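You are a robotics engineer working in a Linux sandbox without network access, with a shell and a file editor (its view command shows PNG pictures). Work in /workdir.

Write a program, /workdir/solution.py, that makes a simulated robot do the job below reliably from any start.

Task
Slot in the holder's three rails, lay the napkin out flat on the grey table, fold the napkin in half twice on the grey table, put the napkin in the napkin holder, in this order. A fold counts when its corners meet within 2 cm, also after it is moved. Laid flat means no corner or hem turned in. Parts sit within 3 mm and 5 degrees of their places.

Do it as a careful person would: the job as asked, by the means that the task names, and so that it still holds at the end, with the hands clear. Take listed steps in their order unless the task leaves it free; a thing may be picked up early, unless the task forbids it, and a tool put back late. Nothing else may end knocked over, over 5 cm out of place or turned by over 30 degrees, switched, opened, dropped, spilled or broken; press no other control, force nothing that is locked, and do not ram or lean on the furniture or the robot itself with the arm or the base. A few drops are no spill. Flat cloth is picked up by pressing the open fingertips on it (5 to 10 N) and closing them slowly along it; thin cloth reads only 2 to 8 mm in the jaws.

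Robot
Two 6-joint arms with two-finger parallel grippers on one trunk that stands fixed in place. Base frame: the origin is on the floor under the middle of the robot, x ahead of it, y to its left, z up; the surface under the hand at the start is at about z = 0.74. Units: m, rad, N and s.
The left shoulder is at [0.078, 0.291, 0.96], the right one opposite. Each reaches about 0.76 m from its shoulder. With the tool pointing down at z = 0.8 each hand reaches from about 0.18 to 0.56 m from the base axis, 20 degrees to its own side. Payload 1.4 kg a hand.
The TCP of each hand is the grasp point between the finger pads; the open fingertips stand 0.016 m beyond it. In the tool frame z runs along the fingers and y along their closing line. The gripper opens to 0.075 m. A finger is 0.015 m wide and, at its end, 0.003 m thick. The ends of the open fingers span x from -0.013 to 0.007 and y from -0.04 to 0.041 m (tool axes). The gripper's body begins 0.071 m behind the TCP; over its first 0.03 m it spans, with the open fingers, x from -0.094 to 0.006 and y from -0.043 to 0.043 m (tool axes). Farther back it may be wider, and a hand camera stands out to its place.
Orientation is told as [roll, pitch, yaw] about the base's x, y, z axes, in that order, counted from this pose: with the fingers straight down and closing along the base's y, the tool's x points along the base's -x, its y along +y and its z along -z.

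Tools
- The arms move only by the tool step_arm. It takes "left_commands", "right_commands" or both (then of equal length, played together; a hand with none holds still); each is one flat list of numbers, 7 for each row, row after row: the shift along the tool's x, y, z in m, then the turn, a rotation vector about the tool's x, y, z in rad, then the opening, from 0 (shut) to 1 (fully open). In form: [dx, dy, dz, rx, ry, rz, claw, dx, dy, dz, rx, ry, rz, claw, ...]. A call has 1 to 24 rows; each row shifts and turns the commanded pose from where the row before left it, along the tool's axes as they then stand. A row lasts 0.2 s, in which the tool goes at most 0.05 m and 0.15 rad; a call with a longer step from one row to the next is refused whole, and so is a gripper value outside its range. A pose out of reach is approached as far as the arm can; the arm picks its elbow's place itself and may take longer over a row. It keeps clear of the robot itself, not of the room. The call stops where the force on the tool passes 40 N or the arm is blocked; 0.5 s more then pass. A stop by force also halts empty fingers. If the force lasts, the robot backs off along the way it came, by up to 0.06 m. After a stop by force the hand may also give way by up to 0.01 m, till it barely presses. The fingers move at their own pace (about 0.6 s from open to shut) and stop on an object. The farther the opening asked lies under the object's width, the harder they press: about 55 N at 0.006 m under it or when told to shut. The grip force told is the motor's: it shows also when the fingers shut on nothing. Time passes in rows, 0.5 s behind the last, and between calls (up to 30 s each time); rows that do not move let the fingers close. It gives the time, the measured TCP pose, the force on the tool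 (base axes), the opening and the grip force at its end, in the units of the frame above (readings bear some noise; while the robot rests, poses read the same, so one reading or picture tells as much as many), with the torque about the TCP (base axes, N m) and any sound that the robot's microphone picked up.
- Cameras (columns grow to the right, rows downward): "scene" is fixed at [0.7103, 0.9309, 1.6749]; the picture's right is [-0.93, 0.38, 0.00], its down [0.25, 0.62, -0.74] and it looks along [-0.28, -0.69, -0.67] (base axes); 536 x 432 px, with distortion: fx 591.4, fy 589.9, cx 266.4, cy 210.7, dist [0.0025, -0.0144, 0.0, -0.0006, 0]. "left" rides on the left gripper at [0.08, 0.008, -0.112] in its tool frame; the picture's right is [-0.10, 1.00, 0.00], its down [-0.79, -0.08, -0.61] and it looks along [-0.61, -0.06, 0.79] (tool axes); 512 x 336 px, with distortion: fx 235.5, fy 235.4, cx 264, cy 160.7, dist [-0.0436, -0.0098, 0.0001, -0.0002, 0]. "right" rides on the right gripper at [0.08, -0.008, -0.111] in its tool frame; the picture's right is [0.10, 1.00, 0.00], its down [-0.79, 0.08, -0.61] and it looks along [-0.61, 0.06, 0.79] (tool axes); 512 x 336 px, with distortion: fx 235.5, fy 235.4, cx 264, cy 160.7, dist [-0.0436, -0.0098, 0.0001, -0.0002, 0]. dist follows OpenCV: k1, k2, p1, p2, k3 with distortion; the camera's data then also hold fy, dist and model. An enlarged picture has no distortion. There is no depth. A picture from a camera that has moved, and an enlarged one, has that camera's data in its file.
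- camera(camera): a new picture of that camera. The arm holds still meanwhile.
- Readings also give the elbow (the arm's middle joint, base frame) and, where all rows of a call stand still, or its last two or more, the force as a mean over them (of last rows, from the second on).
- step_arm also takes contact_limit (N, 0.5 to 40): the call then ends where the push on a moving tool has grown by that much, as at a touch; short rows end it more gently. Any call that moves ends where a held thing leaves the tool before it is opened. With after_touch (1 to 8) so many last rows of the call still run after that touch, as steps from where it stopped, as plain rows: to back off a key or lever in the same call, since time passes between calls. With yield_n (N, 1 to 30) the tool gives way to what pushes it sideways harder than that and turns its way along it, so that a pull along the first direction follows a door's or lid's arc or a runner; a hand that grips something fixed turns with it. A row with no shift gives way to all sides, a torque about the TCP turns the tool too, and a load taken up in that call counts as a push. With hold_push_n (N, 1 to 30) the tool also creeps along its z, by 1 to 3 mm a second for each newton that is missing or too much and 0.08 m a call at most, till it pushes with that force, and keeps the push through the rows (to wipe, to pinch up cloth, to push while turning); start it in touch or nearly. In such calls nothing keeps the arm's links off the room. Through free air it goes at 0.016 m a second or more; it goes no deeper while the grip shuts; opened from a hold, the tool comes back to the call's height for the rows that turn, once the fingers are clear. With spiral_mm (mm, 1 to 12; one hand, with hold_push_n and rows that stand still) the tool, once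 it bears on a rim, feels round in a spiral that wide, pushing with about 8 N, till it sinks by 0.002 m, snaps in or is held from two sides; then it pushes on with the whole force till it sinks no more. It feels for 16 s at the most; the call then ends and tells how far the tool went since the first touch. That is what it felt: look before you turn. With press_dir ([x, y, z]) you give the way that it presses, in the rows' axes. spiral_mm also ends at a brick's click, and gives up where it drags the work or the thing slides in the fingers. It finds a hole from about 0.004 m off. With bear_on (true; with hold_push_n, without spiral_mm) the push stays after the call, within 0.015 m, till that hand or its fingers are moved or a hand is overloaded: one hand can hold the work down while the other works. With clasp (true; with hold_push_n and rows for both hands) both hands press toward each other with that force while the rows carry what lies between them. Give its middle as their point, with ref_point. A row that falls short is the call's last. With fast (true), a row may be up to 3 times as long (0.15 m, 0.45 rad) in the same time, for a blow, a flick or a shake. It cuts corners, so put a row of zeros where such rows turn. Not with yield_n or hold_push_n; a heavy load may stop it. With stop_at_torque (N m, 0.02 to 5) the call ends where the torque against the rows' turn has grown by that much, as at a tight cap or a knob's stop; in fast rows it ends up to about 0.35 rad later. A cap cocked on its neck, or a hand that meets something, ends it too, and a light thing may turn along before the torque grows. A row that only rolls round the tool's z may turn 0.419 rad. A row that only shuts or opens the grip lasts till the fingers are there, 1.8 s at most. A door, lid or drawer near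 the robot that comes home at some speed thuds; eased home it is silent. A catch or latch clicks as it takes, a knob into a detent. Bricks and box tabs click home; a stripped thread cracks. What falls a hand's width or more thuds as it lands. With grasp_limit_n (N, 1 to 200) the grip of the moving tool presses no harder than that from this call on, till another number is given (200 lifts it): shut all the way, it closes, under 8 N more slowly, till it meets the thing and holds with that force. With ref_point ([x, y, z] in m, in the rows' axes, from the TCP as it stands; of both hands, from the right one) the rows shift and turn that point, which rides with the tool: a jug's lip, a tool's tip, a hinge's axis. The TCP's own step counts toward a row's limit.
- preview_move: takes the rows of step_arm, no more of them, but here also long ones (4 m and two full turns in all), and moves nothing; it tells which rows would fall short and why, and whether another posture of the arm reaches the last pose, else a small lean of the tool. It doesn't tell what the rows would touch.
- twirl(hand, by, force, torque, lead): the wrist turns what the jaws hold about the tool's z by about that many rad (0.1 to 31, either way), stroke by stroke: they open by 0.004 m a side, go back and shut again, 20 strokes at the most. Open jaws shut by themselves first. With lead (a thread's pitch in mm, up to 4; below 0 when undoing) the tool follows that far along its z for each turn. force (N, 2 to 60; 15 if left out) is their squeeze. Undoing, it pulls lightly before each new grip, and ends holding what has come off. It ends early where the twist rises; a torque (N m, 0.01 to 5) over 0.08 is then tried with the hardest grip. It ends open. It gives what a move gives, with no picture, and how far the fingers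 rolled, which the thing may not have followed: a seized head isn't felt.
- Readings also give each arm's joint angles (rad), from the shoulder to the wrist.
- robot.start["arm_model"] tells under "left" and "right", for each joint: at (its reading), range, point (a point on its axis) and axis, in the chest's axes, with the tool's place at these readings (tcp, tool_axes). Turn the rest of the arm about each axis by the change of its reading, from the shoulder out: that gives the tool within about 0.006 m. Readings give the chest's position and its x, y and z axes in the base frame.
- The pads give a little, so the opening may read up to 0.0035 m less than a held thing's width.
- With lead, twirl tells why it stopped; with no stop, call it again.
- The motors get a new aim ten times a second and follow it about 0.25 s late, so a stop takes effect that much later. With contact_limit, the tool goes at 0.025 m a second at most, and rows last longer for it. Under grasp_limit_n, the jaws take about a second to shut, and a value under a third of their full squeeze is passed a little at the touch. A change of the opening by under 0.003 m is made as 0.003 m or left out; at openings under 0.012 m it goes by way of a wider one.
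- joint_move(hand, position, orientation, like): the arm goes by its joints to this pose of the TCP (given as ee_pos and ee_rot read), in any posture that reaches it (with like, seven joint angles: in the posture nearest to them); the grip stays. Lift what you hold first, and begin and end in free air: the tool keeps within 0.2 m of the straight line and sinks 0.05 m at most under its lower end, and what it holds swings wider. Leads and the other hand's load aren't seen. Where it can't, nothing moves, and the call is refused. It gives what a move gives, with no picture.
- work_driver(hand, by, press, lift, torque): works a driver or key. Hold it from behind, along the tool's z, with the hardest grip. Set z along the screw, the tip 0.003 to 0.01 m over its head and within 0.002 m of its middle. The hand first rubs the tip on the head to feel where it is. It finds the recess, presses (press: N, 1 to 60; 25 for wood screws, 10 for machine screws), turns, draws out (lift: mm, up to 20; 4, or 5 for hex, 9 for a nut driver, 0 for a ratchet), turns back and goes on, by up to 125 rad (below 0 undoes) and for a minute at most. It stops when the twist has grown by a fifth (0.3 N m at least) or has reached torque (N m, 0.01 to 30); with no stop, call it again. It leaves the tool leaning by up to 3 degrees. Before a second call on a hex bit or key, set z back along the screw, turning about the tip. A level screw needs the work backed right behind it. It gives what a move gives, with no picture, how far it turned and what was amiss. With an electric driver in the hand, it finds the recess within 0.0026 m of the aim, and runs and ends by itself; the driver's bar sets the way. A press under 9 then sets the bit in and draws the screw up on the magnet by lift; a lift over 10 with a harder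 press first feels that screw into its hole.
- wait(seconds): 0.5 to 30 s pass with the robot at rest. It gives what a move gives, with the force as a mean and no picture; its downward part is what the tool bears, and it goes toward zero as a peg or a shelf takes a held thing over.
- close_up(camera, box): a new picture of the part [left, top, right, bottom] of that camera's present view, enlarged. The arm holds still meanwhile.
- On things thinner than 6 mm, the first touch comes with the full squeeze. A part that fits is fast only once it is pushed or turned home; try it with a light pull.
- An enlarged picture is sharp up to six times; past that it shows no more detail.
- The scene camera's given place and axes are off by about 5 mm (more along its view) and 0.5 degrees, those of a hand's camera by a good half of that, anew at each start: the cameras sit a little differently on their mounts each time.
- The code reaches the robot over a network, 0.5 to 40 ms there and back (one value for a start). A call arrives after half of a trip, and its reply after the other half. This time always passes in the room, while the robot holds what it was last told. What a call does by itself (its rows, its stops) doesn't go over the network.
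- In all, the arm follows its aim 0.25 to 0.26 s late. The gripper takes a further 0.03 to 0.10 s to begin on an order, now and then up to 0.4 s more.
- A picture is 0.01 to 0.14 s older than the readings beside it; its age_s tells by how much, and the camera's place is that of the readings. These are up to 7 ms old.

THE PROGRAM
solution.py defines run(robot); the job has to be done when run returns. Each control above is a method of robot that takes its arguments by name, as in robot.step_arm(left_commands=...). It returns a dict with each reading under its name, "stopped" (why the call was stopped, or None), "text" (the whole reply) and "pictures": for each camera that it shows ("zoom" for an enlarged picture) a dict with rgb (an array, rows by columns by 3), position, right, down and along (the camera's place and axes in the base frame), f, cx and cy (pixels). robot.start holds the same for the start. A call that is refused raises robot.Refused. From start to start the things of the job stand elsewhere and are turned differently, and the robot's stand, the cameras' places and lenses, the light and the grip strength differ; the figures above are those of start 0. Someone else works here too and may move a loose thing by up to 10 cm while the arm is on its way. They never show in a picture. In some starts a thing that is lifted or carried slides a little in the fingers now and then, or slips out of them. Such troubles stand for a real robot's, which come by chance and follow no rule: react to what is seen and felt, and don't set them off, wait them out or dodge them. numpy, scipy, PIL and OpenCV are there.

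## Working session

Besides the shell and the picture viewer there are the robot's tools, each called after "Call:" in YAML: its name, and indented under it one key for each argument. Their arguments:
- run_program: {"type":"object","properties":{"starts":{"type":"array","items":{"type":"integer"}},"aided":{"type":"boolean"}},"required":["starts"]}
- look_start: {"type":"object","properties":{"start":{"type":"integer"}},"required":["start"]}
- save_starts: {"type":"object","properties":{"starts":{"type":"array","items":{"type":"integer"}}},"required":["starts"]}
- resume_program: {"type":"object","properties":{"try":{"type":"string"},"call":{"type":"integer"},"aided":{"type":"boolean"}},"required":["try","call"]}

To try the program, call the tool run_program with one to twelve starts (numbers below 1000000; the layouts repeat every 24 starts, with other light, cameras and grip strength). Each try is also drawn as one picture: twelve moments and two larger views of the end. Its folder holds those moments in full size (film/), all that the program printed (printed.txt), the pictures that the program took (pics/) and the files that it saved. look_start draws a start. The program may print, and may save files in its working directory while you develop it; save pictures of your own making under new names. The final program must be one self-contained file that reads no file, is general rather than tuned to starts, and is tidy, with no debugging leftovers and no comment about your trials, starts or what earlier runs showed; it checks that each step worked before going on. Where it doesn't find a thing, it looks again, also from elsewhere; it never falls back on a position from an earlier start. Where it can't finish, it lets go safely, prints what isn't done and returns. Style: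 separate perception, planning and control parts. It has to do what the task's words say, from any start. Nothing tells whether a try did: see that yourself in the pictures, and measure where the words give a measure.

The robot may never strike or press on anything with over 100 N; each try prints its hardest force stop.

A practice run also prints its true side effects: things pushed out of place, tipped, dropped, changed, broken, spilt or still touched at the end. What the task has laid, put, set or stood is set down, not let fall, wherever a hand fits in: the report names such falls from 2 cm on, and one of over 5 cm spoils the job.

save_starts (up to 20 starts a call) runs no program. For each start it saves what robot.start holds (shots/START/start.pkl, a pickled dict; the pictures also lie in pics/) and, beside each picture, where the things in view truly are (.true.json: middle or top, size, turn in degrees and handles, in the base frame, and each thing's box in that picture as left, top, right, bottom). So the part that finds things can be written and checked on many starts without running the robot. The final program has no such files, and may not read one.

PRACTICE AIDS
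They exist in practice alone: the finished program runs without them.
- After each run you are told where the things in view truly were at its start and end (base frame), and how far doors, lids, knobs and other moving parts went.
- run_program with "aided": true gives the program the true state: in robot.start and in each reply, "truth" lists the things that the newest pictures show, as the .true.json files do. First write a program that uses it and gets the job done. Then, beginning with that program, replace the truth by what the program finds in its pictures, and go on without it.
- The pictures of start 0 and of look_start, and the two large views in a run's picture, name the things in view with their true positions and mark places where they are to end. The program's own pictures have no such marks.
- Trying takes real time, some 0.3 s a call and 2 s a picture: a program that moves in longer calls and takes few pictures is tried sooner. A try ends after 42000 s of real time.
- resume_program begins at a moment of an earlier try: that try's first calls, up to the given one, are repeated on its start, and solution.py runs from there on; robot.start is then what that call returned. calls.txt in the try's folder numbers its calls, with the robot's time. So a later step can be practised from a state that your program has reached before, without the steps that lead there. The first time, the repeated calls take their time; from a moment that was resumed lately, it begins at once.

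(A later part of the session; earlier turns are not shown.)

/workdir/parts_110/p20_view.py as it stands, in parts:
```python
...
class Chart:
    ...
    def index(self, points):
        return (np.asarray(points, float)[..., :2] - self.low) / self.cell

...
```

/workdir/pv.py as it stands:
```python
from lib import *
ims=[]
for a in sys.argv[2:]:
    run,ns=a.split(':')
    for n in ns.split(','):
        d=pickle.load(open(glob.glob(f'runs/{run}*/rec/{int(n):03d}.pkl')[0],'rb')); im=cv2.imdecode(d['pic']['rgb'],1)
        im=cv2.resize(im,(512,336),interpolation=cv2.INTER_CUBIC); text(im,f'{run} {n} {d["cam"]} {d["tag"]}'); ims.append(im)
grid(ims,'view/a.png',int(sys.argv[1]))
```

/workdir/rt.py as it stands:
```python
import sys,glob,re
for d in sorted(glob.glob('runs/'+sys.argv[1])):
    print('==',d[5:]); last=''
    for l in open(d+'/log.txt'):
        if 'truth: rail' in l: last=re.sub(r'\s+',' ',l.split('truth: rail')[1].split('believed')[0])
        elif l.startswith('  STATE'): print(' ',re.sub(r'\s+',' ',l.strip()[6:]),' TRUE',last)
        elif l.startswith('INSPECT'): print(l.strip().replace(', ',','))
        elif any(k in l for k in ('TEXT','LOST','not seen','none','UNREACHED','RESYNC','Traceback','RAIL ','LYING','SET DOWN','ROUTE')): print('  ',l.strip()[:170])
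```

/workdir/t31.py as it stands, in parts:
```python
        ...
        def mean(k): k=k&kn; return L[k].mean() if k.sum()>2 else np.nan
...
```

```bash
cd /workdir && grep -E "^COMB|^PULL|^AREA|  pic|NAPKIN|TEXT" runs/111_start151/log.txt | tail -42 | head -26 | cut -c1-190; python rt.py '111_start154' 2>&1 | cut -c1-1500 | head -40
```

```text
  pic 193 scene z-check
NAPKIN check4 open 0.27 top 0.754 [[349, -237, 741], [361, -240, 747], [355, -243, 742], [351, -242, 741]] sides [ 5. 14.  8.  4.]
  pic 194 scene z-check
NAPKIN check1 open 0.27 top 0.754 [[349, -237, 741], [361, -240, 747], [355, -243, 742], [351, -242, 741]] sides [ 5. 14.  8.  4.]
  pic 195 left survey0
  pic 196 right survey0
AREA 0.27
  pic 197 left hover
  pic 198 right hover
  pic 199 scene z-hang
NAPKIN z-hang open 0.15 top 1.077 [[477, -24, 893], [503, -187, 1045], [517, -155, 777], [543, -35, 748]] sides [160. 224. 270. 126.]
  pic 200 scene z-check
NAPKIN check1 open 0.63 top 0.773 [[267, -123, 741], [213, -189, 741], [488, -194, 745], [465, 57, 741]] sides [268.  85. 275. 252.]
  pic 201 left survey1
  pic 202 right survey1
AREA 0.65
  pic 203 left hover
  pic 204 right hover
    TEXT left hand out of reach, approached as far as the arm can: row 1 (row 1: the arm would meet the other arm; short by 0.007 m and 0.017 rad)
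    TEXT stopped in row 7 (left hand): the held thing left the tool; the commanded pose is now the measured one
  pic 205 scene z-hang
NAPKIN z-hang open 0.11 top 1.08 [[543, 33, 816], [507, -212, 795], [508, -255, 1042], [539, 5, 1042]] sides [228. 249. 251. 262.]
    TEXT left hand out of reach, approached as far as the arm can: row 6 (row 6: the arm would meet the robot's body; short by 0.005 m and 0.017 rad)
  pic 206 scene z-check
NAPKIN check1 open 0.67 top 0.766 [[450, 26, 747], [468, -225, 747], [228, -263, 748], [273, 4, 742]] sides [178. 252. 243. 271.]
  pic 207 left survey2
== 111_start154
   RESYNC right [ 0.  2.  0.  0.  0. -2.] 7.8
INSPECT [[nan,nan],[nan,nan],[nan,nan]] [[nan,nan],[nan,nan],[nan,nan]] seated 0 TRUE [[-249,-34,12,0],[-209,2,12,0],[-169,-108,12,0]]
  far 0.024 [-7.1 1.9 11.5] [-11.8 0.1 -0.4] [9.9, -1.6, 0.5] 0.0109  TRUE  [113. 2. 34.] yaw -90.0 tilt 12 [0.759, 0.788] 
  far 0.011 [-6.8 -1. 0.5] [-1.6 1. -0.4] [-5.3, -0.4, 3.9] 0.0109  TRUE  [113. 2. 34.] yaw -90.0 tilt 12 [0.759, 0.788] 
INSPECT [[-0.4,-0.2],[nan,nan],[nan,nan]] [[4.1,4.7],[nan,nan],[nan,nan]] seated 1 TRUE [[-248,-34,12,0],[-208,2,12,0],[115,1,20,0]]
  left 0.024 [ 0.8 -0.9 11.5] [11.9 -0.5 -0. ] [-4.0, -4.9, 3.2] 0.0109  TRUE  [ -1. 117. 34.] yaw 0.0 tilt 12 [0.761, 0.787] 
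  left 0.011 [ 0.7 1.8 -2.6] [ 1.2 -0. -0. ] [-0.3, 0.3, 6.7] 0.0109  TRUE  [ -1. 117. 34.] yaw 0.0 tilt 12 [0.761, 0.787] 
INSPECT [[-0.2,-0.2],[-0.5,0.2],[nan,nan]] [[3.1,4.2],[-1.1,-0.7],[nan,nan]] seated 2 TRUE [[-248,-34,12,0],[-1,116,20,0],[115,1,20,0]]
   TEXT left hand out of reach, approached as far as the arm can: row 1 (row 1: the arm would meet the robot's body; short by 0.007 m and 0.0 rad)
   RESYNC left [ 0. -2.  0. -2.  0.  2.] 155.1
   TEXT left hand out of reach, approached as far as the arm can: row 1 (row 1: the arm would meet the robot's body; short by 0.016 m and 0.017 rad)
   RESYNC left [ 2.  0.  0.  0. -2.  0.] 156.6
INSPECT [[-0.3,-0.0],[-0.1,0.9],[nan,nan]] [[3.5,4.1],[-1.1,-0.6],[nan,nan]] seated 2 TRUE [[-266,-33,6,90],[-1,116,20,0],[115,1,20,0]]
   LYING [([0.166, 0.126], -70, 0.77), ([0.169, 0.125], -72, 0.68), ([0.506, 0.179], -84, 0.65), ([0.123, 0.317], -82, 0.58), ([0.471, 0.233], -27, 0.57)]
   TEXT left hand out of reach, approached as far as the arm can: row 2 (row 2: the arm would meet the robot's body; short by 0.01 m and 0.0 rad)
   RESYNC left [ 2.  0.  0.  5.  0. -2.] 182.2
   TEXT left hand out of reach, approached as far as the arm can: row 1 (row 1: the arm would meet the robot's body; short by 0.015 m and 0.017 rad)
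   RESYNC left [ 2.  1.  2.  0. -2.  1.] 183.7
   TEXT left hand out of reach, approached as far as the arm can: row 1 (row 1: the arm would meet the robot's body; short by 0.015 m and 0.017 rad)
   RESYNC left [ 2.  0.  0.  4. -2. -2.] 185.2
   TEXT left hand out of reach, approached as far as the arm can: row 1 (row 1: the arm would meet the robot's body; short by 0.018 m and 0.017 rad)
   RESYNC left [ 1.  2.  0.  0. -2.  1.] 186.7
INSPECT [[-0.3,-0.0],[-0.7,0.3],[nan,nan]] [[2.6,3.3],[-1.3,-0.8],[nan,nan]] seated 2 TRUE [[-266,-33,6,90],[-1,116,20,0],[115,1,20,0]]
   LYING [([0.168, 0.126], -70, 0.76), ([0.508, 0.178], -86, 0.66), ([0.169, 0.125], -72, 0.66), ([0.646, 0.531], -87, 0.58), ([0.47, 0.235], -24, 0.57), ([0.125, 0.317], -8
   RESYNC left [-2.  1.  0. -1.  0. -2.] 211.2
   TEXT left hand out of reach, approached as far as the arm can: row 3 (row 3: the arm would meet the robot's body; short by 0.007 m and 0.0 rad)
   RESYNC left [1. 1. 0. 7. 2. 0.] 213.9
   TEXT left hand out of reach, approached as far as the arm can: row 1 (row 1: the arm would meet the robot's body; short by 0.007 m and 0.0 rad)
   RESYNC left [ 1.  0. -3.  5.  0. -2.] 215.3
   TEXT left hand out of reach, approached as far as the arm can: row 1 (row 1: the arm would meet the robot's body; short by 0.015 m and 0.017 rad)
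   RESYNC left [1. 0. 1. 0. 0. 0.] 216.8
   TEXT left hand out of reach, approached as far as the arm can: row 1 (row 1: the arm would meet the robot's body; short by 0.015 m and 0.017 rad)
   RESYNC left [ 0.  0.  0.  2.  0. -1.] 218.3
INSPECT [[-0.1,0.1],[-0.5,0.3],[nan,nan]] [[3.0,3.5],[-1.3,-0.6],[nan,nan]] seated 2 TRUE [[-266,-33,6,90],[-1,116,20,0],[115,1,20,0]]
   LYING [([0.166, 0.127], -72, 0.77), ([0.167, 0.124], -74, 0.68), ([0.506, 0.178], -87, 0.63), ([0.128, 0.32], -86, 0.56), ([0.471, 0.232], -26, 0.56), ([0.461, 0.247], -2
   TEXT left hand out of reach, approached as far as the arm can: row 2 (row 2: the arm would meet the robot's body; short by 0.015 m and 0.0 rad)
   RESYNC left [ 1.  1.  0.  2. -1. -2.] 244.3
   TEXT left hand out of reach, approached as far as the arm can: row 1 (row 1: the arm would meet the robot's body; short by 0.018 m and 0.017 rad)
   RESYNC left [ 2.  1.  0.  0. -1.  1.] 245.8
```

```bash
cd /workdir && grep -A14 -E "^COMB" runs/111_start151/log.txt | tail -15 | sed 's/rot=.*F=/F=/' | cut -c1-150; grep -E "NAPKIN" runs/111_start151/log.txt | tail -3 | cut -c1-150; python pv.py 4 111_start151:206,207,209,210,211,212,213,214; cat parts/p76*.py | sed -n 1,235p
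```

```text
COMB [212. 174.] [444. 450.] edge 0.148 way 0.171 [True, True]
    t=1106.0 real=1989 l n=16 tip=[370.3 -14.7 817.1] miss=[ 1.1 -0.9  2.9] F=[-2.6, 3.0, 0.9] w=0.0619 gf=0.1 
    t=1106.0 real=1989 r n=16 tip=[ 371.2 -205.9  818.2] miss=[0.3 0.4 1.8] F=[0.6, -1.2, 2.1] w=0.061 gf=0.0 
    t=1107.3 real=1990 l n=4 tip=[370.5 -15.5 755.8] miss=[ 1.  -0.1 -0.8] F=[0.1, 0.3, 3.0] w=0.0619 gf=0.0 
    t=1107.3 real=1990 r n=4 tip=[ 369.5 -205.7  755.1] miss=[ 2.   0.1 -0.1] F=[-0.4, -0.2, 2.9] w=0.061 gf=0.0 
    t=1109.3 real=1993 l n=5 tip=[371.4 -16.5 739.9] miss=[ 0.   0.9 -5.9] F=[2.2, -2.2, 5.7] w=0.061 gf=0.0 
    t=1109.3 real=1993 r n=5 tip=[ 370.  -205.7  737.5] miss=[ 1.5  0.1 -3.5] F=[0.3, 0.5, 6.2] w=0.061 gf=0.0 
    t=1111.8 real=1997 l n=7 tip=[371.7 -17.  739. ] miss=[-0.3  0.5  0.9] F=[-6.2, 4.3, 8.5] w=0.0606 gf=0.1 
    t=1111.8 real=1997 r n=7 tip=[ 370.5 -206.   736.5] miss=[-0.6  0.4  1. ] F=[2.1, 2.2, 10.1] w=0.0608 gf=0.0 
  pressed left [ 0.2 -0.5 -0.9] tilt 0.3
  pressed right [ 0.6 -0.4 -1. ] tilt -0.4
    t=1116.0 real=2005 l n=16 tip=[205.  -17.5 741.2] miss=[-5.7  0.1 -2.7] F=[4.6, -2.7, 6.6] w=0.0608 gf=0.1 
    t=1116.0 real=2005 r n=16 tip=[ 202.3 -209.9  740.3] miss=[-3.   2.9 -3.9] F=[3.6, -0.4, 6.7] w=0.0578 gf=0.1 
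  pic 209 scene z-comb
NAPKIN z-comb open 0.42 top 0.758 [[284, 23, 746], [301, -231, 747], [149, -258, 571], [118, -33, 562]] sides [254. 255. 234. 227.]
NAPKIN z-comb open 0.42 top 0.758 [[284, 23, 746], [301, -231, 747], [149, -258, 571], [118, -33, 562]] sides [254. 255. 234. 227.]
NAPKIN z-comb open 0.28 top 0.117 [[237, 84, 48], [182, -162, 1], [158, -310, 1], [97, -126, 117]] sides [262. 256. 150. 226.]
NAPKIN check1 open 0.28 top 0.117 [[237, 84, 48], [182, -162, 1], [158, -310, 1], [97, -126, 117]] sides [262. 256. 150. 226.]


# =============================================================================
# The job: the rails
# =============================================================================

class RailFitter:
    """Takes the rails from the table with the left hand and slots them into the holder."""

    ON_TABLE = np.array([0.015, 0.01, 0.002, 0.005, 0.005, 0.05])
    IN_HAND = np.array([0.008, 0.002, 0.001, 0.003, 0.005, 0.005])
    HOLDER_NEAR = np.array([0.008, 0.008, 0.002, 0.008, 0.008, 0.015])
    PITCH = 0.14

    def __init__(self, bench):
        self.bench, self.rig, self.arm = bench, bench.rig, bench.rig.left
        self.views, self.others = [], []

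    def fit_all(self):
        for _ in range(14):
            empty = self.inspect()
            if not empty:
                return
            rail, half = self.find_loose()
            self.others = [other for other in self.others if not same_rail(rail, other)]
            if half is LYING_HALF:
                self.stand_up(rail)
            elif self.pick(rail, RAIL_GRIP, RAIL_HALF):
                if self.on_holder(rail):
                    self.set_down(self.arm)
                else:
                    self.insert(empty[0])
        raise Halt("the rails are not all slotted in")

    def on_holder(self, rail):
        return np.abs(self.bench.holder.inverse() @ rail.p)[:2].max() < BASE_HALF + 0.008

    def inspect(self):
        """Looks at the holder. Gives the slots that hold no rail."""
        DEV['tag'] = 'inspect'  #DEV
        sights, votes = [], np.zeros(len(SLOTS), int)
        for yaw in (-1.45, 0.0, -0.75):
            if len(sights) < 2 or 1 in votes:
                sights.append(self.bench.look_at_holder(self.arm, yaw))
                votes += [is_seated(sights[-1][0], sights[-1][1] @ slot.place) for slot in SLOTS]
        self.views = [view for view, _ in sights]
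        self.bench.slotted = [slot.place for slot, count in zip(SLOTS, votes) if count >= 2]
        log('INSPECT', *[(np.array([rail_offsets(view, seen @ slot.place) for slot in SLOTS]) * 1000).round(1).tolist() for view, seen in sights], 'seated', len(self.bench.slotted), 'TRUE', rails_truth())  #DEV
        return [slot for slot in SLOTS if slot.place not in self.bench.slotted]

    def rails_in(self, view, half, on_holder):
        """Scores and poses of the rails that show on the holder or on the table, other than those that are slotted in."""
        holder = self.bench.holder
        floor = TABLE_Z + on_holder * (BASE_TOP + 0.005 * (half is RAIL_HALF))
        return [(score, rail) for score, rail in spot_rails(view, holder.p - [0.1, 0.0, 0.0], floor, half)
                if self.on_holder(rail) == on_holder
                and not any(hidden_by(holder @ place, RAIL_HALF + 0.012, view.pose.p, rail.p[None] + half * UP)[0]
                            for place in self.bench.slotted)
                and (half is LYING_HALF or fit_rail(view, rail, self.ON_TABLE) is not None)]

    def find_loose(self):
        """The rail to take next, and its half sizes as it stands or lies. Those that are astray come first."""
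        bench, arm = self.bench, self.arm
        strays, doubted = [rail for view in self.views for _, rail in self.rails_in(view, RAIL_HALF, True)], []
        for shift in ((-0.2, 0.06, 0.0), (-0.2, -0.1, 0.0), (-0.1, -0.22, 0.0), (0.02, -0.1, 0.0), (-0.12, 0.18, 0.0)):
            DEV['tag'] = 'rails'  #DEV
            pose = view_pose(arm, bench.holder.p + shift, -np.pi / 2, 0.33, 0.45)
            if pose is None:
                continue
            bench.travel({arm: pose}, JAW_TRAVEL)
            self.views.append(self.rig.look(arm.name))
            self.others = [rail for _, rail in self.rails_in(self.views[-1], RAIL_HALF, False)]
            log('RAILS', [(r.p[:2].round(3).tolist(), round(np.degrees(r.yaw))) for r in self.others], 'strays', len(strays))  #DEV
            lying = []
            if len(self.others) + len(bench.slotted) < len(SLOTS):
                lying = sorted((sighting for view in self.views for on_holder in (True, False)
                                for sighting in self.rails_in(view, LYING_HALF, on_holder)), key=lambda sighting: -sighting[0])
                log('LYING', [(r.p[:2].round(3).tolist(), round(np.degrees(r.yaw)), round(float(s), 2)) for s, r in lying])  #DEV
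            for rail in strays + [rail for _, rail in lying[:4]] + sorted(self.others, key=lambda rail: -rail.p[0]):
                if not any(same_rail(rail, other) for other in doubted):
                    found = self.examine(rail)
                    if found is not None:
                        return found
                    doubted.append(rail)
        raise Halt("a rail was not found")

    def examine(self, rail):
        """Looks down along a rail that was spotted. Gives its pose and half sizes, or None if there is none to take."""
        arm = self.arm
        DEV['tag'] = 'examine'  #DEV
        yaws = sorted((wrap(rail.yaw), wrap(rail.yaw + np.pi)), key=lambda yaw: abs(yaw + 0.3))
        poses = (view_pose(arm, np.maximum(rail.p, [NEAREST_X + 0.01, -1, 0]), yaw, 0.3, 0.35) for yaw in yaws)
        pose = next((pose for pose in poses if pose is not None), None)
        if pose is None:
            return None
        self.bench.travel({arm: pose}, JAW_TRAVEL)
        self.views.append(self.rig.look(arm.name))
        found = [(score, seen, half) for half in (RAIL_HALF, LYING_HALF) for on_holder in (True, False)
                 for score, seen in self.rails_in(self.views[-1], half, on_holder) if same_rail(rail, seen) and score > 0.62]
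        log('  EXAMINE', rail.p[:2].round(3), [(r.p[:2].round(3).tolist(), round(np.degrees(r.yaw)), round(float(s), 2), 'lying' * (h is LYING_HALF)) for s, r, h in found])  #DEV
        return max(found, key=lambda sighting: sighting[0] - 10 * abs(rail.inverse() @ sighting[1].p)[1])[1:] if found else None

    def grasp(self, arm, rail, grip, half, slack=ON_TABLE):
        """Hovers over the rail, aims by sight if it stands, and shuts the jaws on it. Tells whether they hold it."""
        rig = self.rig
        self.bench.travel({arm: backed_off(rail @ grip, 0.08)}, 3 * half[1] + 0.01)
        for back in (0.025, 0.0):
            DEV['tag'] = 'aim'  #DEV
            if half is RAIL_HALF:
                seen = fit_rail(rig.look(arm.name), rail, slack, half, (14, 6, 3))
                if seen is None: log('  aim: none', DEBUG.get('rail', [0] * 3)[2])  #DEV
                if seen is None and back > 0:
                    return False
                local = rail.inverse() @ (seen or rail)
                log('  aim', (local.p * 1000).round(1), f'{np.degrees(local.yaw):.1f}')  #DEV
                rail = rail @ flat_pose(at_height(local.p, 0.0), local.yaw)
            rig.go(arm, backed_off(rail @ grip, back), speed=0.02, settle=0.002)
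        rig.move({arm: Way(opening=0.0)}, {arm: Way()})
        return arm.width > 1.2 * half[1]

    def pick(self, rail, grip, half):
        """Takes the rail and lifts it over the holder's posts. Tells whether the hand holds it."""
        arm = self.arm
        plan = rail_grasp(arm, rail, grip)
        if plan is None or not self.grasp(arm, *plan, half):
            return False
        self.rig.move({arm: Way(arm.goal.shifted(0.015 * UP))}, {arm: Way(arm.goal.shifted(0.062 * UP))}, speed=0.02)
        if arm.width < 1.2 * half[1]: log('  LOST', arm.width)  #DEV
        return arm.width > 1.2 * half[1]

    def set_down(self, arm):
        """Stands the rail that the arm holds on a bare patch of the table."""
        rig = self.rig
        place = bare_place(self.views, self.bench.holder, self.others, [arm, self.arm])
        if place is None:
            raise Halt("there is no room to stand a rail on the table")
        log('SET DOWN', place.p, place.yaw)  #DEV
        self.bench.travel({arm: backed_off(place @ RAIL_GRIP, 0.07)})
        rig.move({arm: Way(backed_off(place @ RAIL_GRIP, 0.02))}, {arm: Way(backed_off(place @ RAIL_GRIP, -0.004), push=-2 * UP)},
                 speed=0.01, free=False)
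        self.release(arm)

    def release(self, arm, opening=0.021, nudge=None):
        """Opens the jaws and draws them off. On the way, a fingertip tips a leaning rail upright along nudge."""
        arm.stay()
        self.rig.move({arm: Way(opening=opening)}, {arm: Way()}, speed=0.008, free=False)
        if nudge is not None:
            raised = backed_off(arm.goal, 0.008)
            pushed = raised.turned(0.08 * np.cross(nudge, UP), raised @ FINGERTIP).shifted(0.011 * nudge)
            self.rig.move({arm: Way(raised)}, {arm: Way(pushed)}, {arm: Way()}, speed=0.004, free=False)
        self.rig.move({arm: Way(backed_off(arm.goal, 0.02))}, {arm: Way(backed_off(arm.goal, 0.07))}, speed=0.02)

    def stand_up(self, rail):
        """Takes a rail that lies on its side, and hands it to the right hand, which stands it upright."""
        giver, taker = self.arm, self.rig.right
        grip = next((grip for grip in LYING_GRIPS if rail_grasp(giver, rail, grip)), None)
        if grip is None or not self.pick(rail, grip, LYING_HALF):
            return
        offer = tip_pose([0.42, 0.03, TABLE_Z + 0.09], tool_axes(0.0, (0.0, -np.pi / 4)))
        self.bench.travel({giver: offer @ LYING_GRIPS[0].inverse() @ grip}, settle=0.002)
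        held = giver.pose @ grip.inverse()
        held = held.turned(-np.sign(held.R[2, 1]) * np.pi / 2 * held.R[:, 0])
        if giver.width > 0.015 and self.grasp(taker, held, RAIL_GRIP, RAIL_HALF, self.ON_TABLE * [0, 1, 1, 1, 1, 1]):
            self.release(giver, 0.04)
            self.bench.rest([giver])
            self.set_down(taker)
        elif giver.width > 0.015:
            self.bench.rest([taker])
            self.set_down(giver)
        self.bench.rest([taker])

    def sight(self, slot, hold):
        """From close over the slot: the tool's pose in the held rail's axes, and the holder's pose. None for one not seen."""
        bench, arm = self.bench, self.arm
        view = self.rig.look(arm.name)
        rail = fit_rail(view, arm.pose @ Pose([hold.p[0], *RAIL_GRIP.p[1:]], RAIL_GRIP.R).inverse(), self.IN_HAND)
        rails = [rail or arm.pose @ hold.inverse()] + [bench.holder @ place for place in bench.slotted]
        seen, agree, _ = fit_holder(view, bench.holder, self.HOLDER_NEAR, (7, 4, 2), rails, [slot.pearl])
        log('  hold', 'not seen' if rail is None else (((rail.inverse() @ arm.pose).p - RAIL_GRIP.p) * 1000).round(1), f'w {arm.width} holder', slot.name, f'agree {agree}', (bench.holder.error_to(seen) * 1000).round(1)); rail_truth(rails[0], seen)  #DEV
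        return rail and rail.inverse() @ arm.pose, seen if agree >= 20 else None

    def insert(self, slot):
        """Tips the held rail into the slot's mouth, one end after the other, and lets it slide down.

        Where that goes wrong, it stands the rail on the table again."""
        bench, rig, arm = self.bench, self.rig, self.arm
        hold, holder, sighted = RAIL_GRIP, bench.holder, [False, False]
        roll = slot.entry_roll(arm, holder, hold)
        side = np.sign(roll)

        def way(*where, push=(0.0, 0.0, 0.0)):
            return {arm: Way(holder @ slot.rail_at(*where) @ hold, push=(holder @ slot.place).R @ (np.array(push) * [1, side, 1]))}

        def astray(height):
            rail = (holder @ slot.place).inverse() @ arm.pose @ hold.inverse()
            log('  STATE', slot.name, height, (rail.p * 1000).round(1), np.degrees(rotvec(rail.R)).round(1), rig.reply['left_wrist_force'], arm.width)  #DEV
            return abs(rail.p[1]) + RAIL_HALF[0] * abs(rail.yaw) > 0.009 or rail.p[2] > height

        above = way(roll, self.PITCH, -0.003, 0.0, 0.036, -0.003)
        yaws = [tool_yaw(pose) for pose in (arm.goal, above[arm].pose)]
        if np.ptp(yaws) > 2:
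            rig.go(arm, carry_pose((arm.tip + above[arm].pose @ FINGERTIP) / 2 + 0.01 * UP, np.mean(yaws)), speed=0.03)
        rig.move(above, speed=0.03)
        for height in (0.018, 0.016):
            DEV['tag'] = 'over'  #DEV
            if arm.width < 0.007:
                log('  LOST', arm.width)  #DEV
                return
            seen = self.sight(slot, hold)
            hold, holder, sighted = seen[0] or hold, seen[1] or holder, np.logical_or(sighted, [part is not None for part in seen])
            rig.move(way(roll, self.PITCH, -0.006, 0.0, height, -0.003), speed=0.012, settle=0.0013)
        if all(sighted):
            rig.move(way(roll, self.PITCH, -0.006, 0.0, 0.010, -0.003),
                     way(roll, self.PITCH, 0.001, 0.0, 0.001, -0.003, push=(1, 0, 0)),
                     way(roll, self.PITCH, 0.002, 0.001, -0.004, -0.005, push=(1.5, 0, -1)),
                     way(roll, self.PITCH, 0.003, 0.008, -0.006, -0.014, push=(2, 2, -1)), speed=0.004, free=False)
            rig.move(way(roll, -0.005, 0.004, 0.007, -0.006, -0.011, push=(2, 0.5, -1)), speed=0.004, free=False)
            rig.move(way(roll, -0.015, 0.002, 0.008, -0.007, 0.007, push=(0.5, 1.5, -2)), speed=0.003, free=False)
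            DEV['tag'] = 'wedged'  #DEV
            seen = self.sight(slot, hold)
            hold, holder = seen[0] or hold, seen[1] or holder
            upright = slot.reached(arm, holder, hold, 0.04 * side, -0.01)
            if not astray(0.024):
                if upright:
                    rig.move(way(0.02 * side, -0.01, 0.001, 0.008, -0.008, 0.002, push=(0, 1, -3)),
                             way(0.02 * side, 0.0, 0.0, 0.006, -0.0195, push=(0, 0, -4)), speed=0.005, free=False)
                if not upright or not astray(0.011):
                    self.release(arm, nudge=None if upright else -side * (holder @ slot.place).R[:, 1])
                    bench.slotted.append(slot.place)
                    return
        arm.stay()
        rig.go(arm, arm.goal.shifted(0.05 * UP), speed=0.012)
        self.set_down(arm)
```

View /workdir/view/a.png

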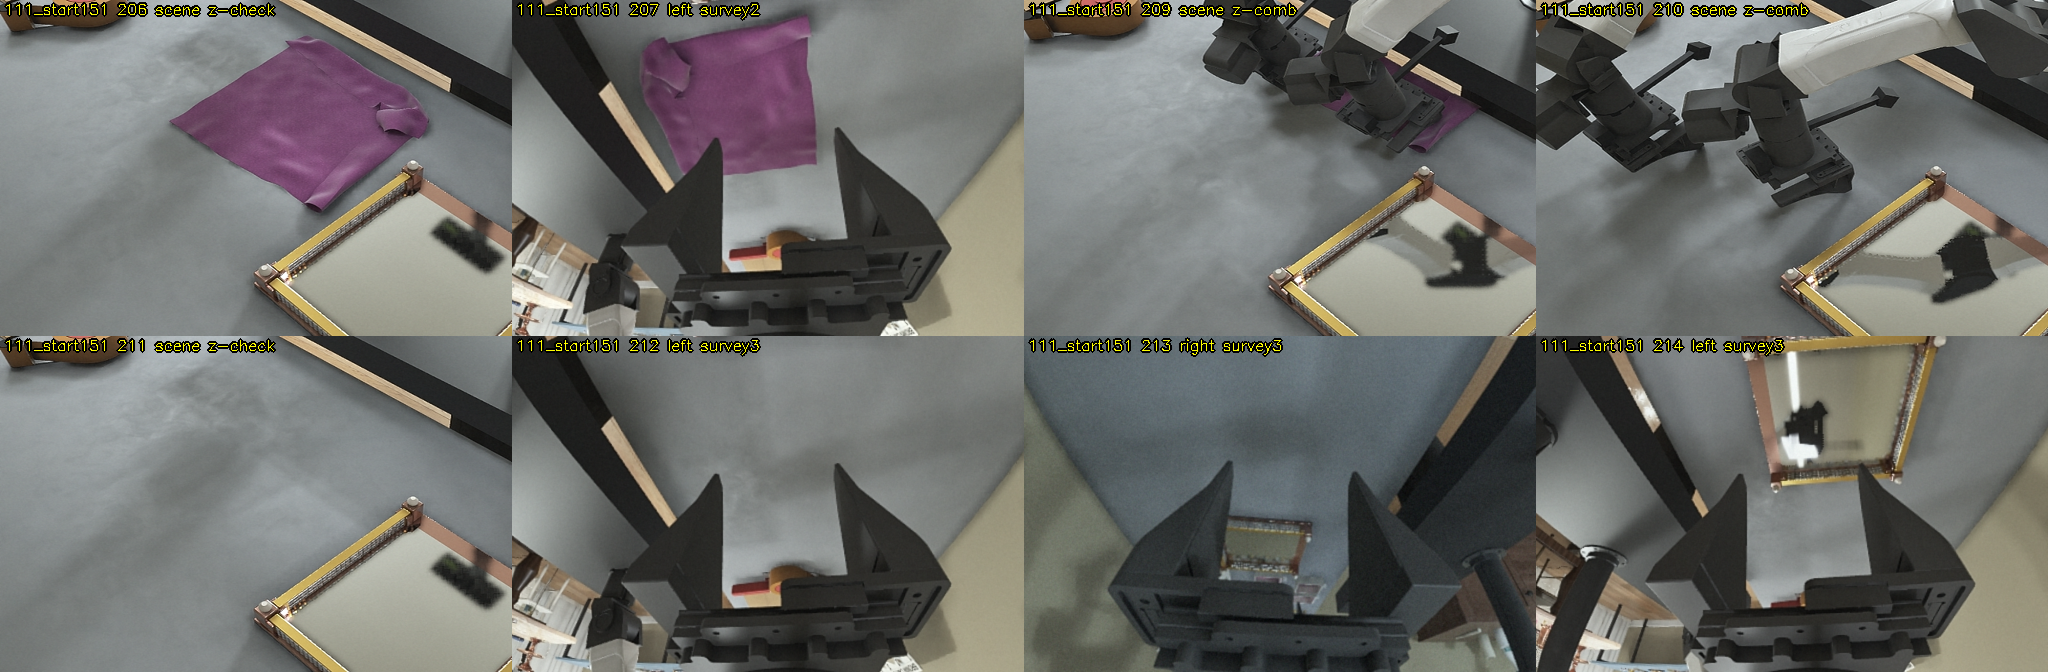

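```bash
cd /workdir && grep -A20 -E "pic 209" runs/111_start151/log.txt | sed 's/rot=.*F=/F=/' | cut -c1-150; grep -h -A40 "^COMB" runs/111*/log.txt runs/104*/log.txt | grep -E "^COMB|NAPKIN z-comb" | awk '/^COMB/{c=$0;n=0;next} n++==0{print c, $0}' | python -c "
import sys,re,ast,numpy as np
o=[]
for l in sys.stdin:
    c=np.array(ast.literal_eval(l[l.index('[['):l.index(']]')+2])); e=float(re.search(r'edge (\S+)',l)[1])*1000; o.append((int(740-c[:,2].min()),int(np.sort(c[:,0])[2:].mean()-e)))
print(sorted(o)[::-1][:30],len(o))"
```

```text
  pic 209 scene z-comb
NAPKIN z-comb open 0.42 top 0.758 [[284, 23, 746], [301, -231, 747], [149, -258, 571], [118, -33, 562]] sides [254. 255. 234. 227.]
    t=1118.1 real=2009 l n=5 tip=[227.6 -14.8 770.8] miss=[-0.1 -0.8 -0.8] F=[-5.1, 4.0, 1.2] w=0.0608 gf=0.1 
    t=1118.8 real=2010 l n=1 tip=[224.7 -12.  753.1] miss=[ 2.8 -3.6  1.9] F=[-2.0, -0.4, 1.2] w=0.0608 gf=0.1 
    t=1119.5 real=2011 l n=1 tip=[228.4 -15.3 751.1] miss=[-0.9 -0.2  3.9] F=[3.5, -4.0, -2.4] w=0.0608 gf=0.2 
    t=1120.2 real=2012 l n=1 tip=[227.7 -14.1 753.6] miss=[-0.2 -1.5  1.4] F=[2.6, -2.5, -2.7] w=0.0608 gf=0.2 
    t=1121.7 real=2014 l n=5 tip=[226.2 -14.3 741.3] miss=[ 1.3 -1.3 -7.3] F=[-0.6, 1.4, 6.3] w=0.0606 gf=0.0 
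    t=1123.6 real=2017 l n=7 tip=[228.5 -15.5 740.4] miss=[-2.3  1.2  0.9] F=[-3.2, 4.1, 8.0] w=0.0606 gf=0.1 
  pressed left [ 2.3 -1.2 -0.9] tilt -0.4
    t=1125.2 real=2021 r n=5 tip=[ 235.1 -204.1  768. ] miss=[-1.5 -1.5  2. ] F=[-5.1, 1.0, 2.1] w=0.061 gf=0.0 
    t=1125.8 real=2023 r n=1 tip=[ 229.  -206.5  753.8] miss=[4.5 0.9 1.2] F=[0.6, 0.5, 2.2] w=0.061 gf=0.0 
    t=1126.5 real=2024 r n=1 tip=[ 230.9 -206.5  751.8] miss=[2.6 0.9 3.2] F=[2.8, 1.3, -2.8] w=0.061 gf=0.0 
    t=1127.2 real=2025 r n=1 tip=[ 238.4 -203.6  754.9] miss=[-4.9 -2.   0.1] F=[0.3, 0.9, -2.9] w=0.061 gf=0.0 
    t=1128.0 real=2026 r n=1 tip=[ 233.  -204.7  753.8] miss=[ 0.5 -0.8  1.2] F=[-0.7, 1.0, 1.6] w=0.061 gf=0.0 
    t=1129.5 real=2030 r n=5 tip=[ 227.4 -206.9  740.1] miss=[ 6.1  1.3 -6.1] F=[-2.3, 0.1, 7.8] w=0.0608 gf=0.1 
    t=1131.4 real=2033 r n=7 tip=[ 230.1 -207.8  739. ] miss=[-2.7  0.9  1. ] F=[0.4, 1.3, 5.8] w=0.061 gf=0.0 
  pressed right [ 2.7 -0.9 -1. ] tilt -0.5
    t=1136.8 real=2042 l n=24 tip=[393.7 -12.7 737.7] miss=[156.5 -19.6   1.9] F=[-17.0, 3.9, 15.2] w=0.0606 gf=0.0 
    t=1136.8 real=2042 r n=24 tip=[ 451.7 -225.9  734.1] miss=[95.4  0.2  5.2] F=[-13.4, -0.9, 6.9] w=0.061 gf=0.1 
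    t=1138.1 real=2045 l n=4 tip=[406.7 -12.3 736.7] miss=[143.5 -20.1   2.9] F=[-19.8, 5.7, 19.1] w=0.0606 gf=0.0 
    t=1138.1 real=2045 r n=4 tip=[ 483.6 -229.3  733.4] miss=[63.5  3.6  5.8] F=[-15.9, -0.9, 7.8] w=0.061 gf=0.1 
[(202, 135), (200, 135), (196, 136), (196, 126), (194, 149), (194, 140), (191, 136), (190, 145), (190, 143), (187, 147), (187, 129), (187, 127), (186, 159), (186, 155), (186, 142), (184, 159), (180, 155), (179, 123), (178, 156), (178, 144), (178, 144), (177, 149), (177, 141), (175, 166), (175, 152), (174, 162), (173, 180), (172, 149), (170, 161), (169, 143)] 103
```

```bash
cd /workdir; grep -B2 -A2 -n "1116\.\|1131\.\|1136\.\|1125\." runs/111_start151/calls.txt | cut -c1-160 | head -30
```

```text
764-764 1109.3 s step_arm
765-765 1111.8 s step_arm
766:766 1116.0 s step_arm
767:767 1116.0 s close_up
768-768 1118.1 s step_arm
769-769 1118.8 s step_arm
--
772-772 1121.7 s step_arm
773-773 1123.6 s step_arm
774:774 1125.2 s step_arm
775:775 1125.8 s step_arm
776-776 1126.5 s step_arm
777-777 1127.2 s step_arm
778-778 1128.0 s step_arm
779-779 1129.5 s step_arm
780:780 1131.4 s step_arm
781:781 1136.8 s step_arm
782-782 1138.1 s step_arm
783-783 1138.1 s close_up
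```

```bash
cd /workdir && sed -n '/^RAIL_GRIP/,/^class Slot/p;/^def rail_grasp/,/^def bare/p' parts/p46*.py; sed -n '/def body/,$p' parts/p40*.py; grep -n -B9 -A8 -m1 "meet the robot's body" runs/111_start154/log.txt | sed 's/lag=.*F=/F=/' | cut -c1-170; grep CAL runs/111_start154/log.txt
```

```text
RAIL_GRIP = tip_pose([0.063, 0.0, 0.0], np.diag([1.0, -1.0, -1.0]))
LYING_GRIPS = [tip_pose([-0.02, 0.0, -0.003], rot([0.0, lean, 0.0]) @ RAIL_GRIP.R) for lean in (0.0, 0.25, 0.5)]


class Slot:
def rail_grasp(arm, rail, grip):
    """The rail's pose with +x on the camera's side, and the tool's pose in its axes. None if it is out of reach."""
    for margin in (0.014, 0.003):
        options = []
        for turned in (rail, end_for_end(rail)):
            for roll in (0.0, 0.1, -0.1, 0.2, -0.2, 0.3, -0.3, 0.38, -0.38, 0.5, -0.5)[0 if margin > 0.01 else 7:]:
                leaning = grip.turned([roll, 0.0, 0.0], grip @ FINGERTIP)
                if can_work_at(arm, turned @ leaning, margin):
                    options.append((4 * abs(roll) + 0.3 * abs(arm.chain.solve(turned @ leaning)[0][5]), turned, leaning))
                    break
        if options:
            return min(options, key=lambda option: option[0])[1:]
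    return None


def shows_bare(views, points):
    """Whether each of these points shows in some view, and none as napkin or gold."""
    seen = np.zeros(len(points), bool)
    for view in views:
        pixels = view.project(points)
        shown = view.shows(pixels, 2) & (view.sample(view.hidden, pixels) == 0)
        if (view.sample(np.maximum(view.purple, view.gold), pixels)[shown] > 0.2).any():
            return False
        seen |= shown
    return seen.mean() > 0.97


def bare_place(views, holder, others, arms):
    def body(self, q):
        """Balls that cover the arm, from the shoulder to the fingers and the camera: rows of x, y, z and radius."""
        tool, axes, joints = self.frames(q)
        links = np.vstack([np.linspace(joints[1], joints[2], 6), np.linspace(joints[2], joints[3], 7)[1:],
                           joints[4] + 0.015 * axes[4], joints[5]])
        return np.vstack([np.c_[links, np.full(len(links), 0.038)], np.c_[tool @ self.HAND[:, :3], self.HAND[:, 3]]])

    def off_stand(self, q):
        """How far the hand keeps from the robot's stand, its shelf and its mast, and from its own upper arm."""
        balls = self.body(q)
        return min(off_box(balls[9:], Pose([0.0, 0.0, STAND_Z]), (STAND_FRONT, 1.0, STAND_HALF)),
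                   off_box(balls[9:], Pose(), (0.035, 0.035, 2.0)), balls_apart(balls[:5], balls[14:]) - 0.008)

    def offset_by(self, offsets):
        """This chain for joints that truly stand so much beyond their readings."""
        other = copy.copy(self)
        other.zero = self.zero - offsets
        return other

    def solve(self, pose, q=None):
        """The joint angles for a pose, and whether they reach it. If not, the fingertips' place comes before the axes."""
        watch()  #DEV
        tip = pose @ FINGERTIP
        if q is None:
            side, out = self.axes[0, 2], heading(pose @ [-0.044, 0, -0.166] - self.base)
            roll = wrap(heading(pose.R[:, 1]) - np.pi / 2 - out)
            q = np.array([side * out, 0.5, 1.6, 0.8, np.pi / 2, -side * roll])
        q = np.clip(q, self.low, self.high)
        aim = pose.R
        for count in range(34):
            tool, slopes = self.jacobian(q, FINGERTIP)
            aim = tool.R if count == 28 else aim
            error = np.r_[tip - tool @ FINGERTIP, rotvec(aim @ tool.R.T)]
            if norm(error) < 1e-4:
                break
            weights = np.r_[[1.0] * 3, [0.1 if count < 4 else 0.03] * 3]
            slopes, pull, free = slopes * weights[:, None], error * weights, np.ones(6, bool)
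            for _ in range(3):
                step = np.linalg.solve((slopes * free).T @ (slopes * free) + 5e-5 * np.eye(6), (slopes * free).T @ pull)
                stuck = (q <= self.low) & (step < 0) | (q >= self.high) & (step > 0)
                if not stuck.any():
                    break
                free &= ~stuck
            room = np.where(step > 0, self.high - q, q - self.low) + 1e-4
            step *= min(1.0, (np.minimum(room + (room < 2e-4), 0.4) / np.maximum(np.abs(step), 1e-9)).min())
            q = np.clip(q + step * (0.5 if 10 < count < 28 else 1.0), self.low, self.high)
        return q, norm(error[:3]) < 1e-3 and norm(rotvec(pose.R @ tool.R.T)) < 4e-3

    def nearest(self, pose):
        """The reachable pose that is nearest to this one."""
        return self.forward(self.solve(pose)[0])

    def reaches(self, pose):
        return self.solve(pose)[1]
172-    t=149.8 real=164 l n=5 tip=[203.8 180.1 823.6] miss=[ 0.5 -2.5  2.7] rot=[-0.7  0.1 -0.3] F=[-0.9, -0.9, 2.1] w=0.028 gf=0.0 
173-  pic 36 left aim
174-  aim [10.6  3.4  0.7] -0.4
175-    t=151.2 real=165 l n=4 tip=[176.  188.2 774.2] miss=[ 4.  -2.5  1. ] rot=[-0.8 -0.6 -0.3] F=[0.9, 0.0, 3.0] w=0.028 gf=0.0 
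176-    t=152.0 real=166 l n=1 tip=[180.9 184.9 773.6] miss=[-0.9  0.8  1.6] rot=[ 0.1  0.2 -0. ] F=[0.0, -0.3, -3.8] w=0.028 gf=0.1 
177-    t=152.7 real=166 l n=1 tip=[181.8 184.2 775.1] miss=[-1.9  1.5  0.1] rot=[0.4 0.5 0. ] F=[0.4, -0.6, -3.0] w=0.028 gf=0.0 
178-    t=153.5 real=167 l n=1 tip=[179.1 185.4 775.2] miss=[ 0.9  0.3 -0. ] rot=[ 0.1 -0.2  0.1] F=[-3.8, 1.4, 1.2] w=0.028 gf=0.1 
179-  pic 37 left aim
180-  aim [ 1.8 -1.9  1.8] 0.2
181:    TEXT left hand out of reach, approached as far as the arm can: row 1 (row 1: the arm would meet the robot's body; short by 0.007 m and 0.0 rad)
182-    t=154.4 real=168 l n=3 tip=[175.9 187.6 767.9] miss=[ -3.7  -0.8 -15.9] rot=[-0.1 -0.4  0.2] F=[-0.2, 0.7, 2.2] w=0.028 gf=0.1 
183-  RESYNC left [ 0. -2.  0. -2.  0.  2.] 155.1 
184-    TEXT left hand out of reach, approached as far as the arm can: row 1 (row 1: the arm would meet the robot's body; short by 0.016 m and 0.017 rad)
185-    t=155.9 real=169 l n=1 tip=[175.9 186.4 765. ] miss=[ -3.7   0.4 -12.9] rot=[ 0.4 -0.1  0.3] F=[0.0, 0.9, 1.8] w=0.028 gf=0.0 
186-  RESYNC left [ 2.  0.  0.  0. -2.  0.] 156.6 
187-    t=157.8 real=170 l n=2 tip=[174.5 186.6 765.7] miss=[ 1.2 -0.6 -1. ] rot=[-0.1 -0.3 -0.2] F=[0.8, -1.0, 0.8] w=0.0 gf=42.0 
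188-    t=160.7 real=171 l n=12 tip=[403.3 296.  990.2] miss=[ 1.  -2.   0.9] rot=[-0.3 -0.2 -0.1] F=[-5.3, -0.5, -2.6] w=0.075 gf=0.0 
189-  pic 38 left inspect
CAL [434. 160.  30.  -7.  15. -18.  55.   4. -39.  -3.   1.   0.  -3.  -3.   4.  14.   6.   3.   4.  19. -27.   2.  -3.  -3.   1.  -1.  -0.]
```

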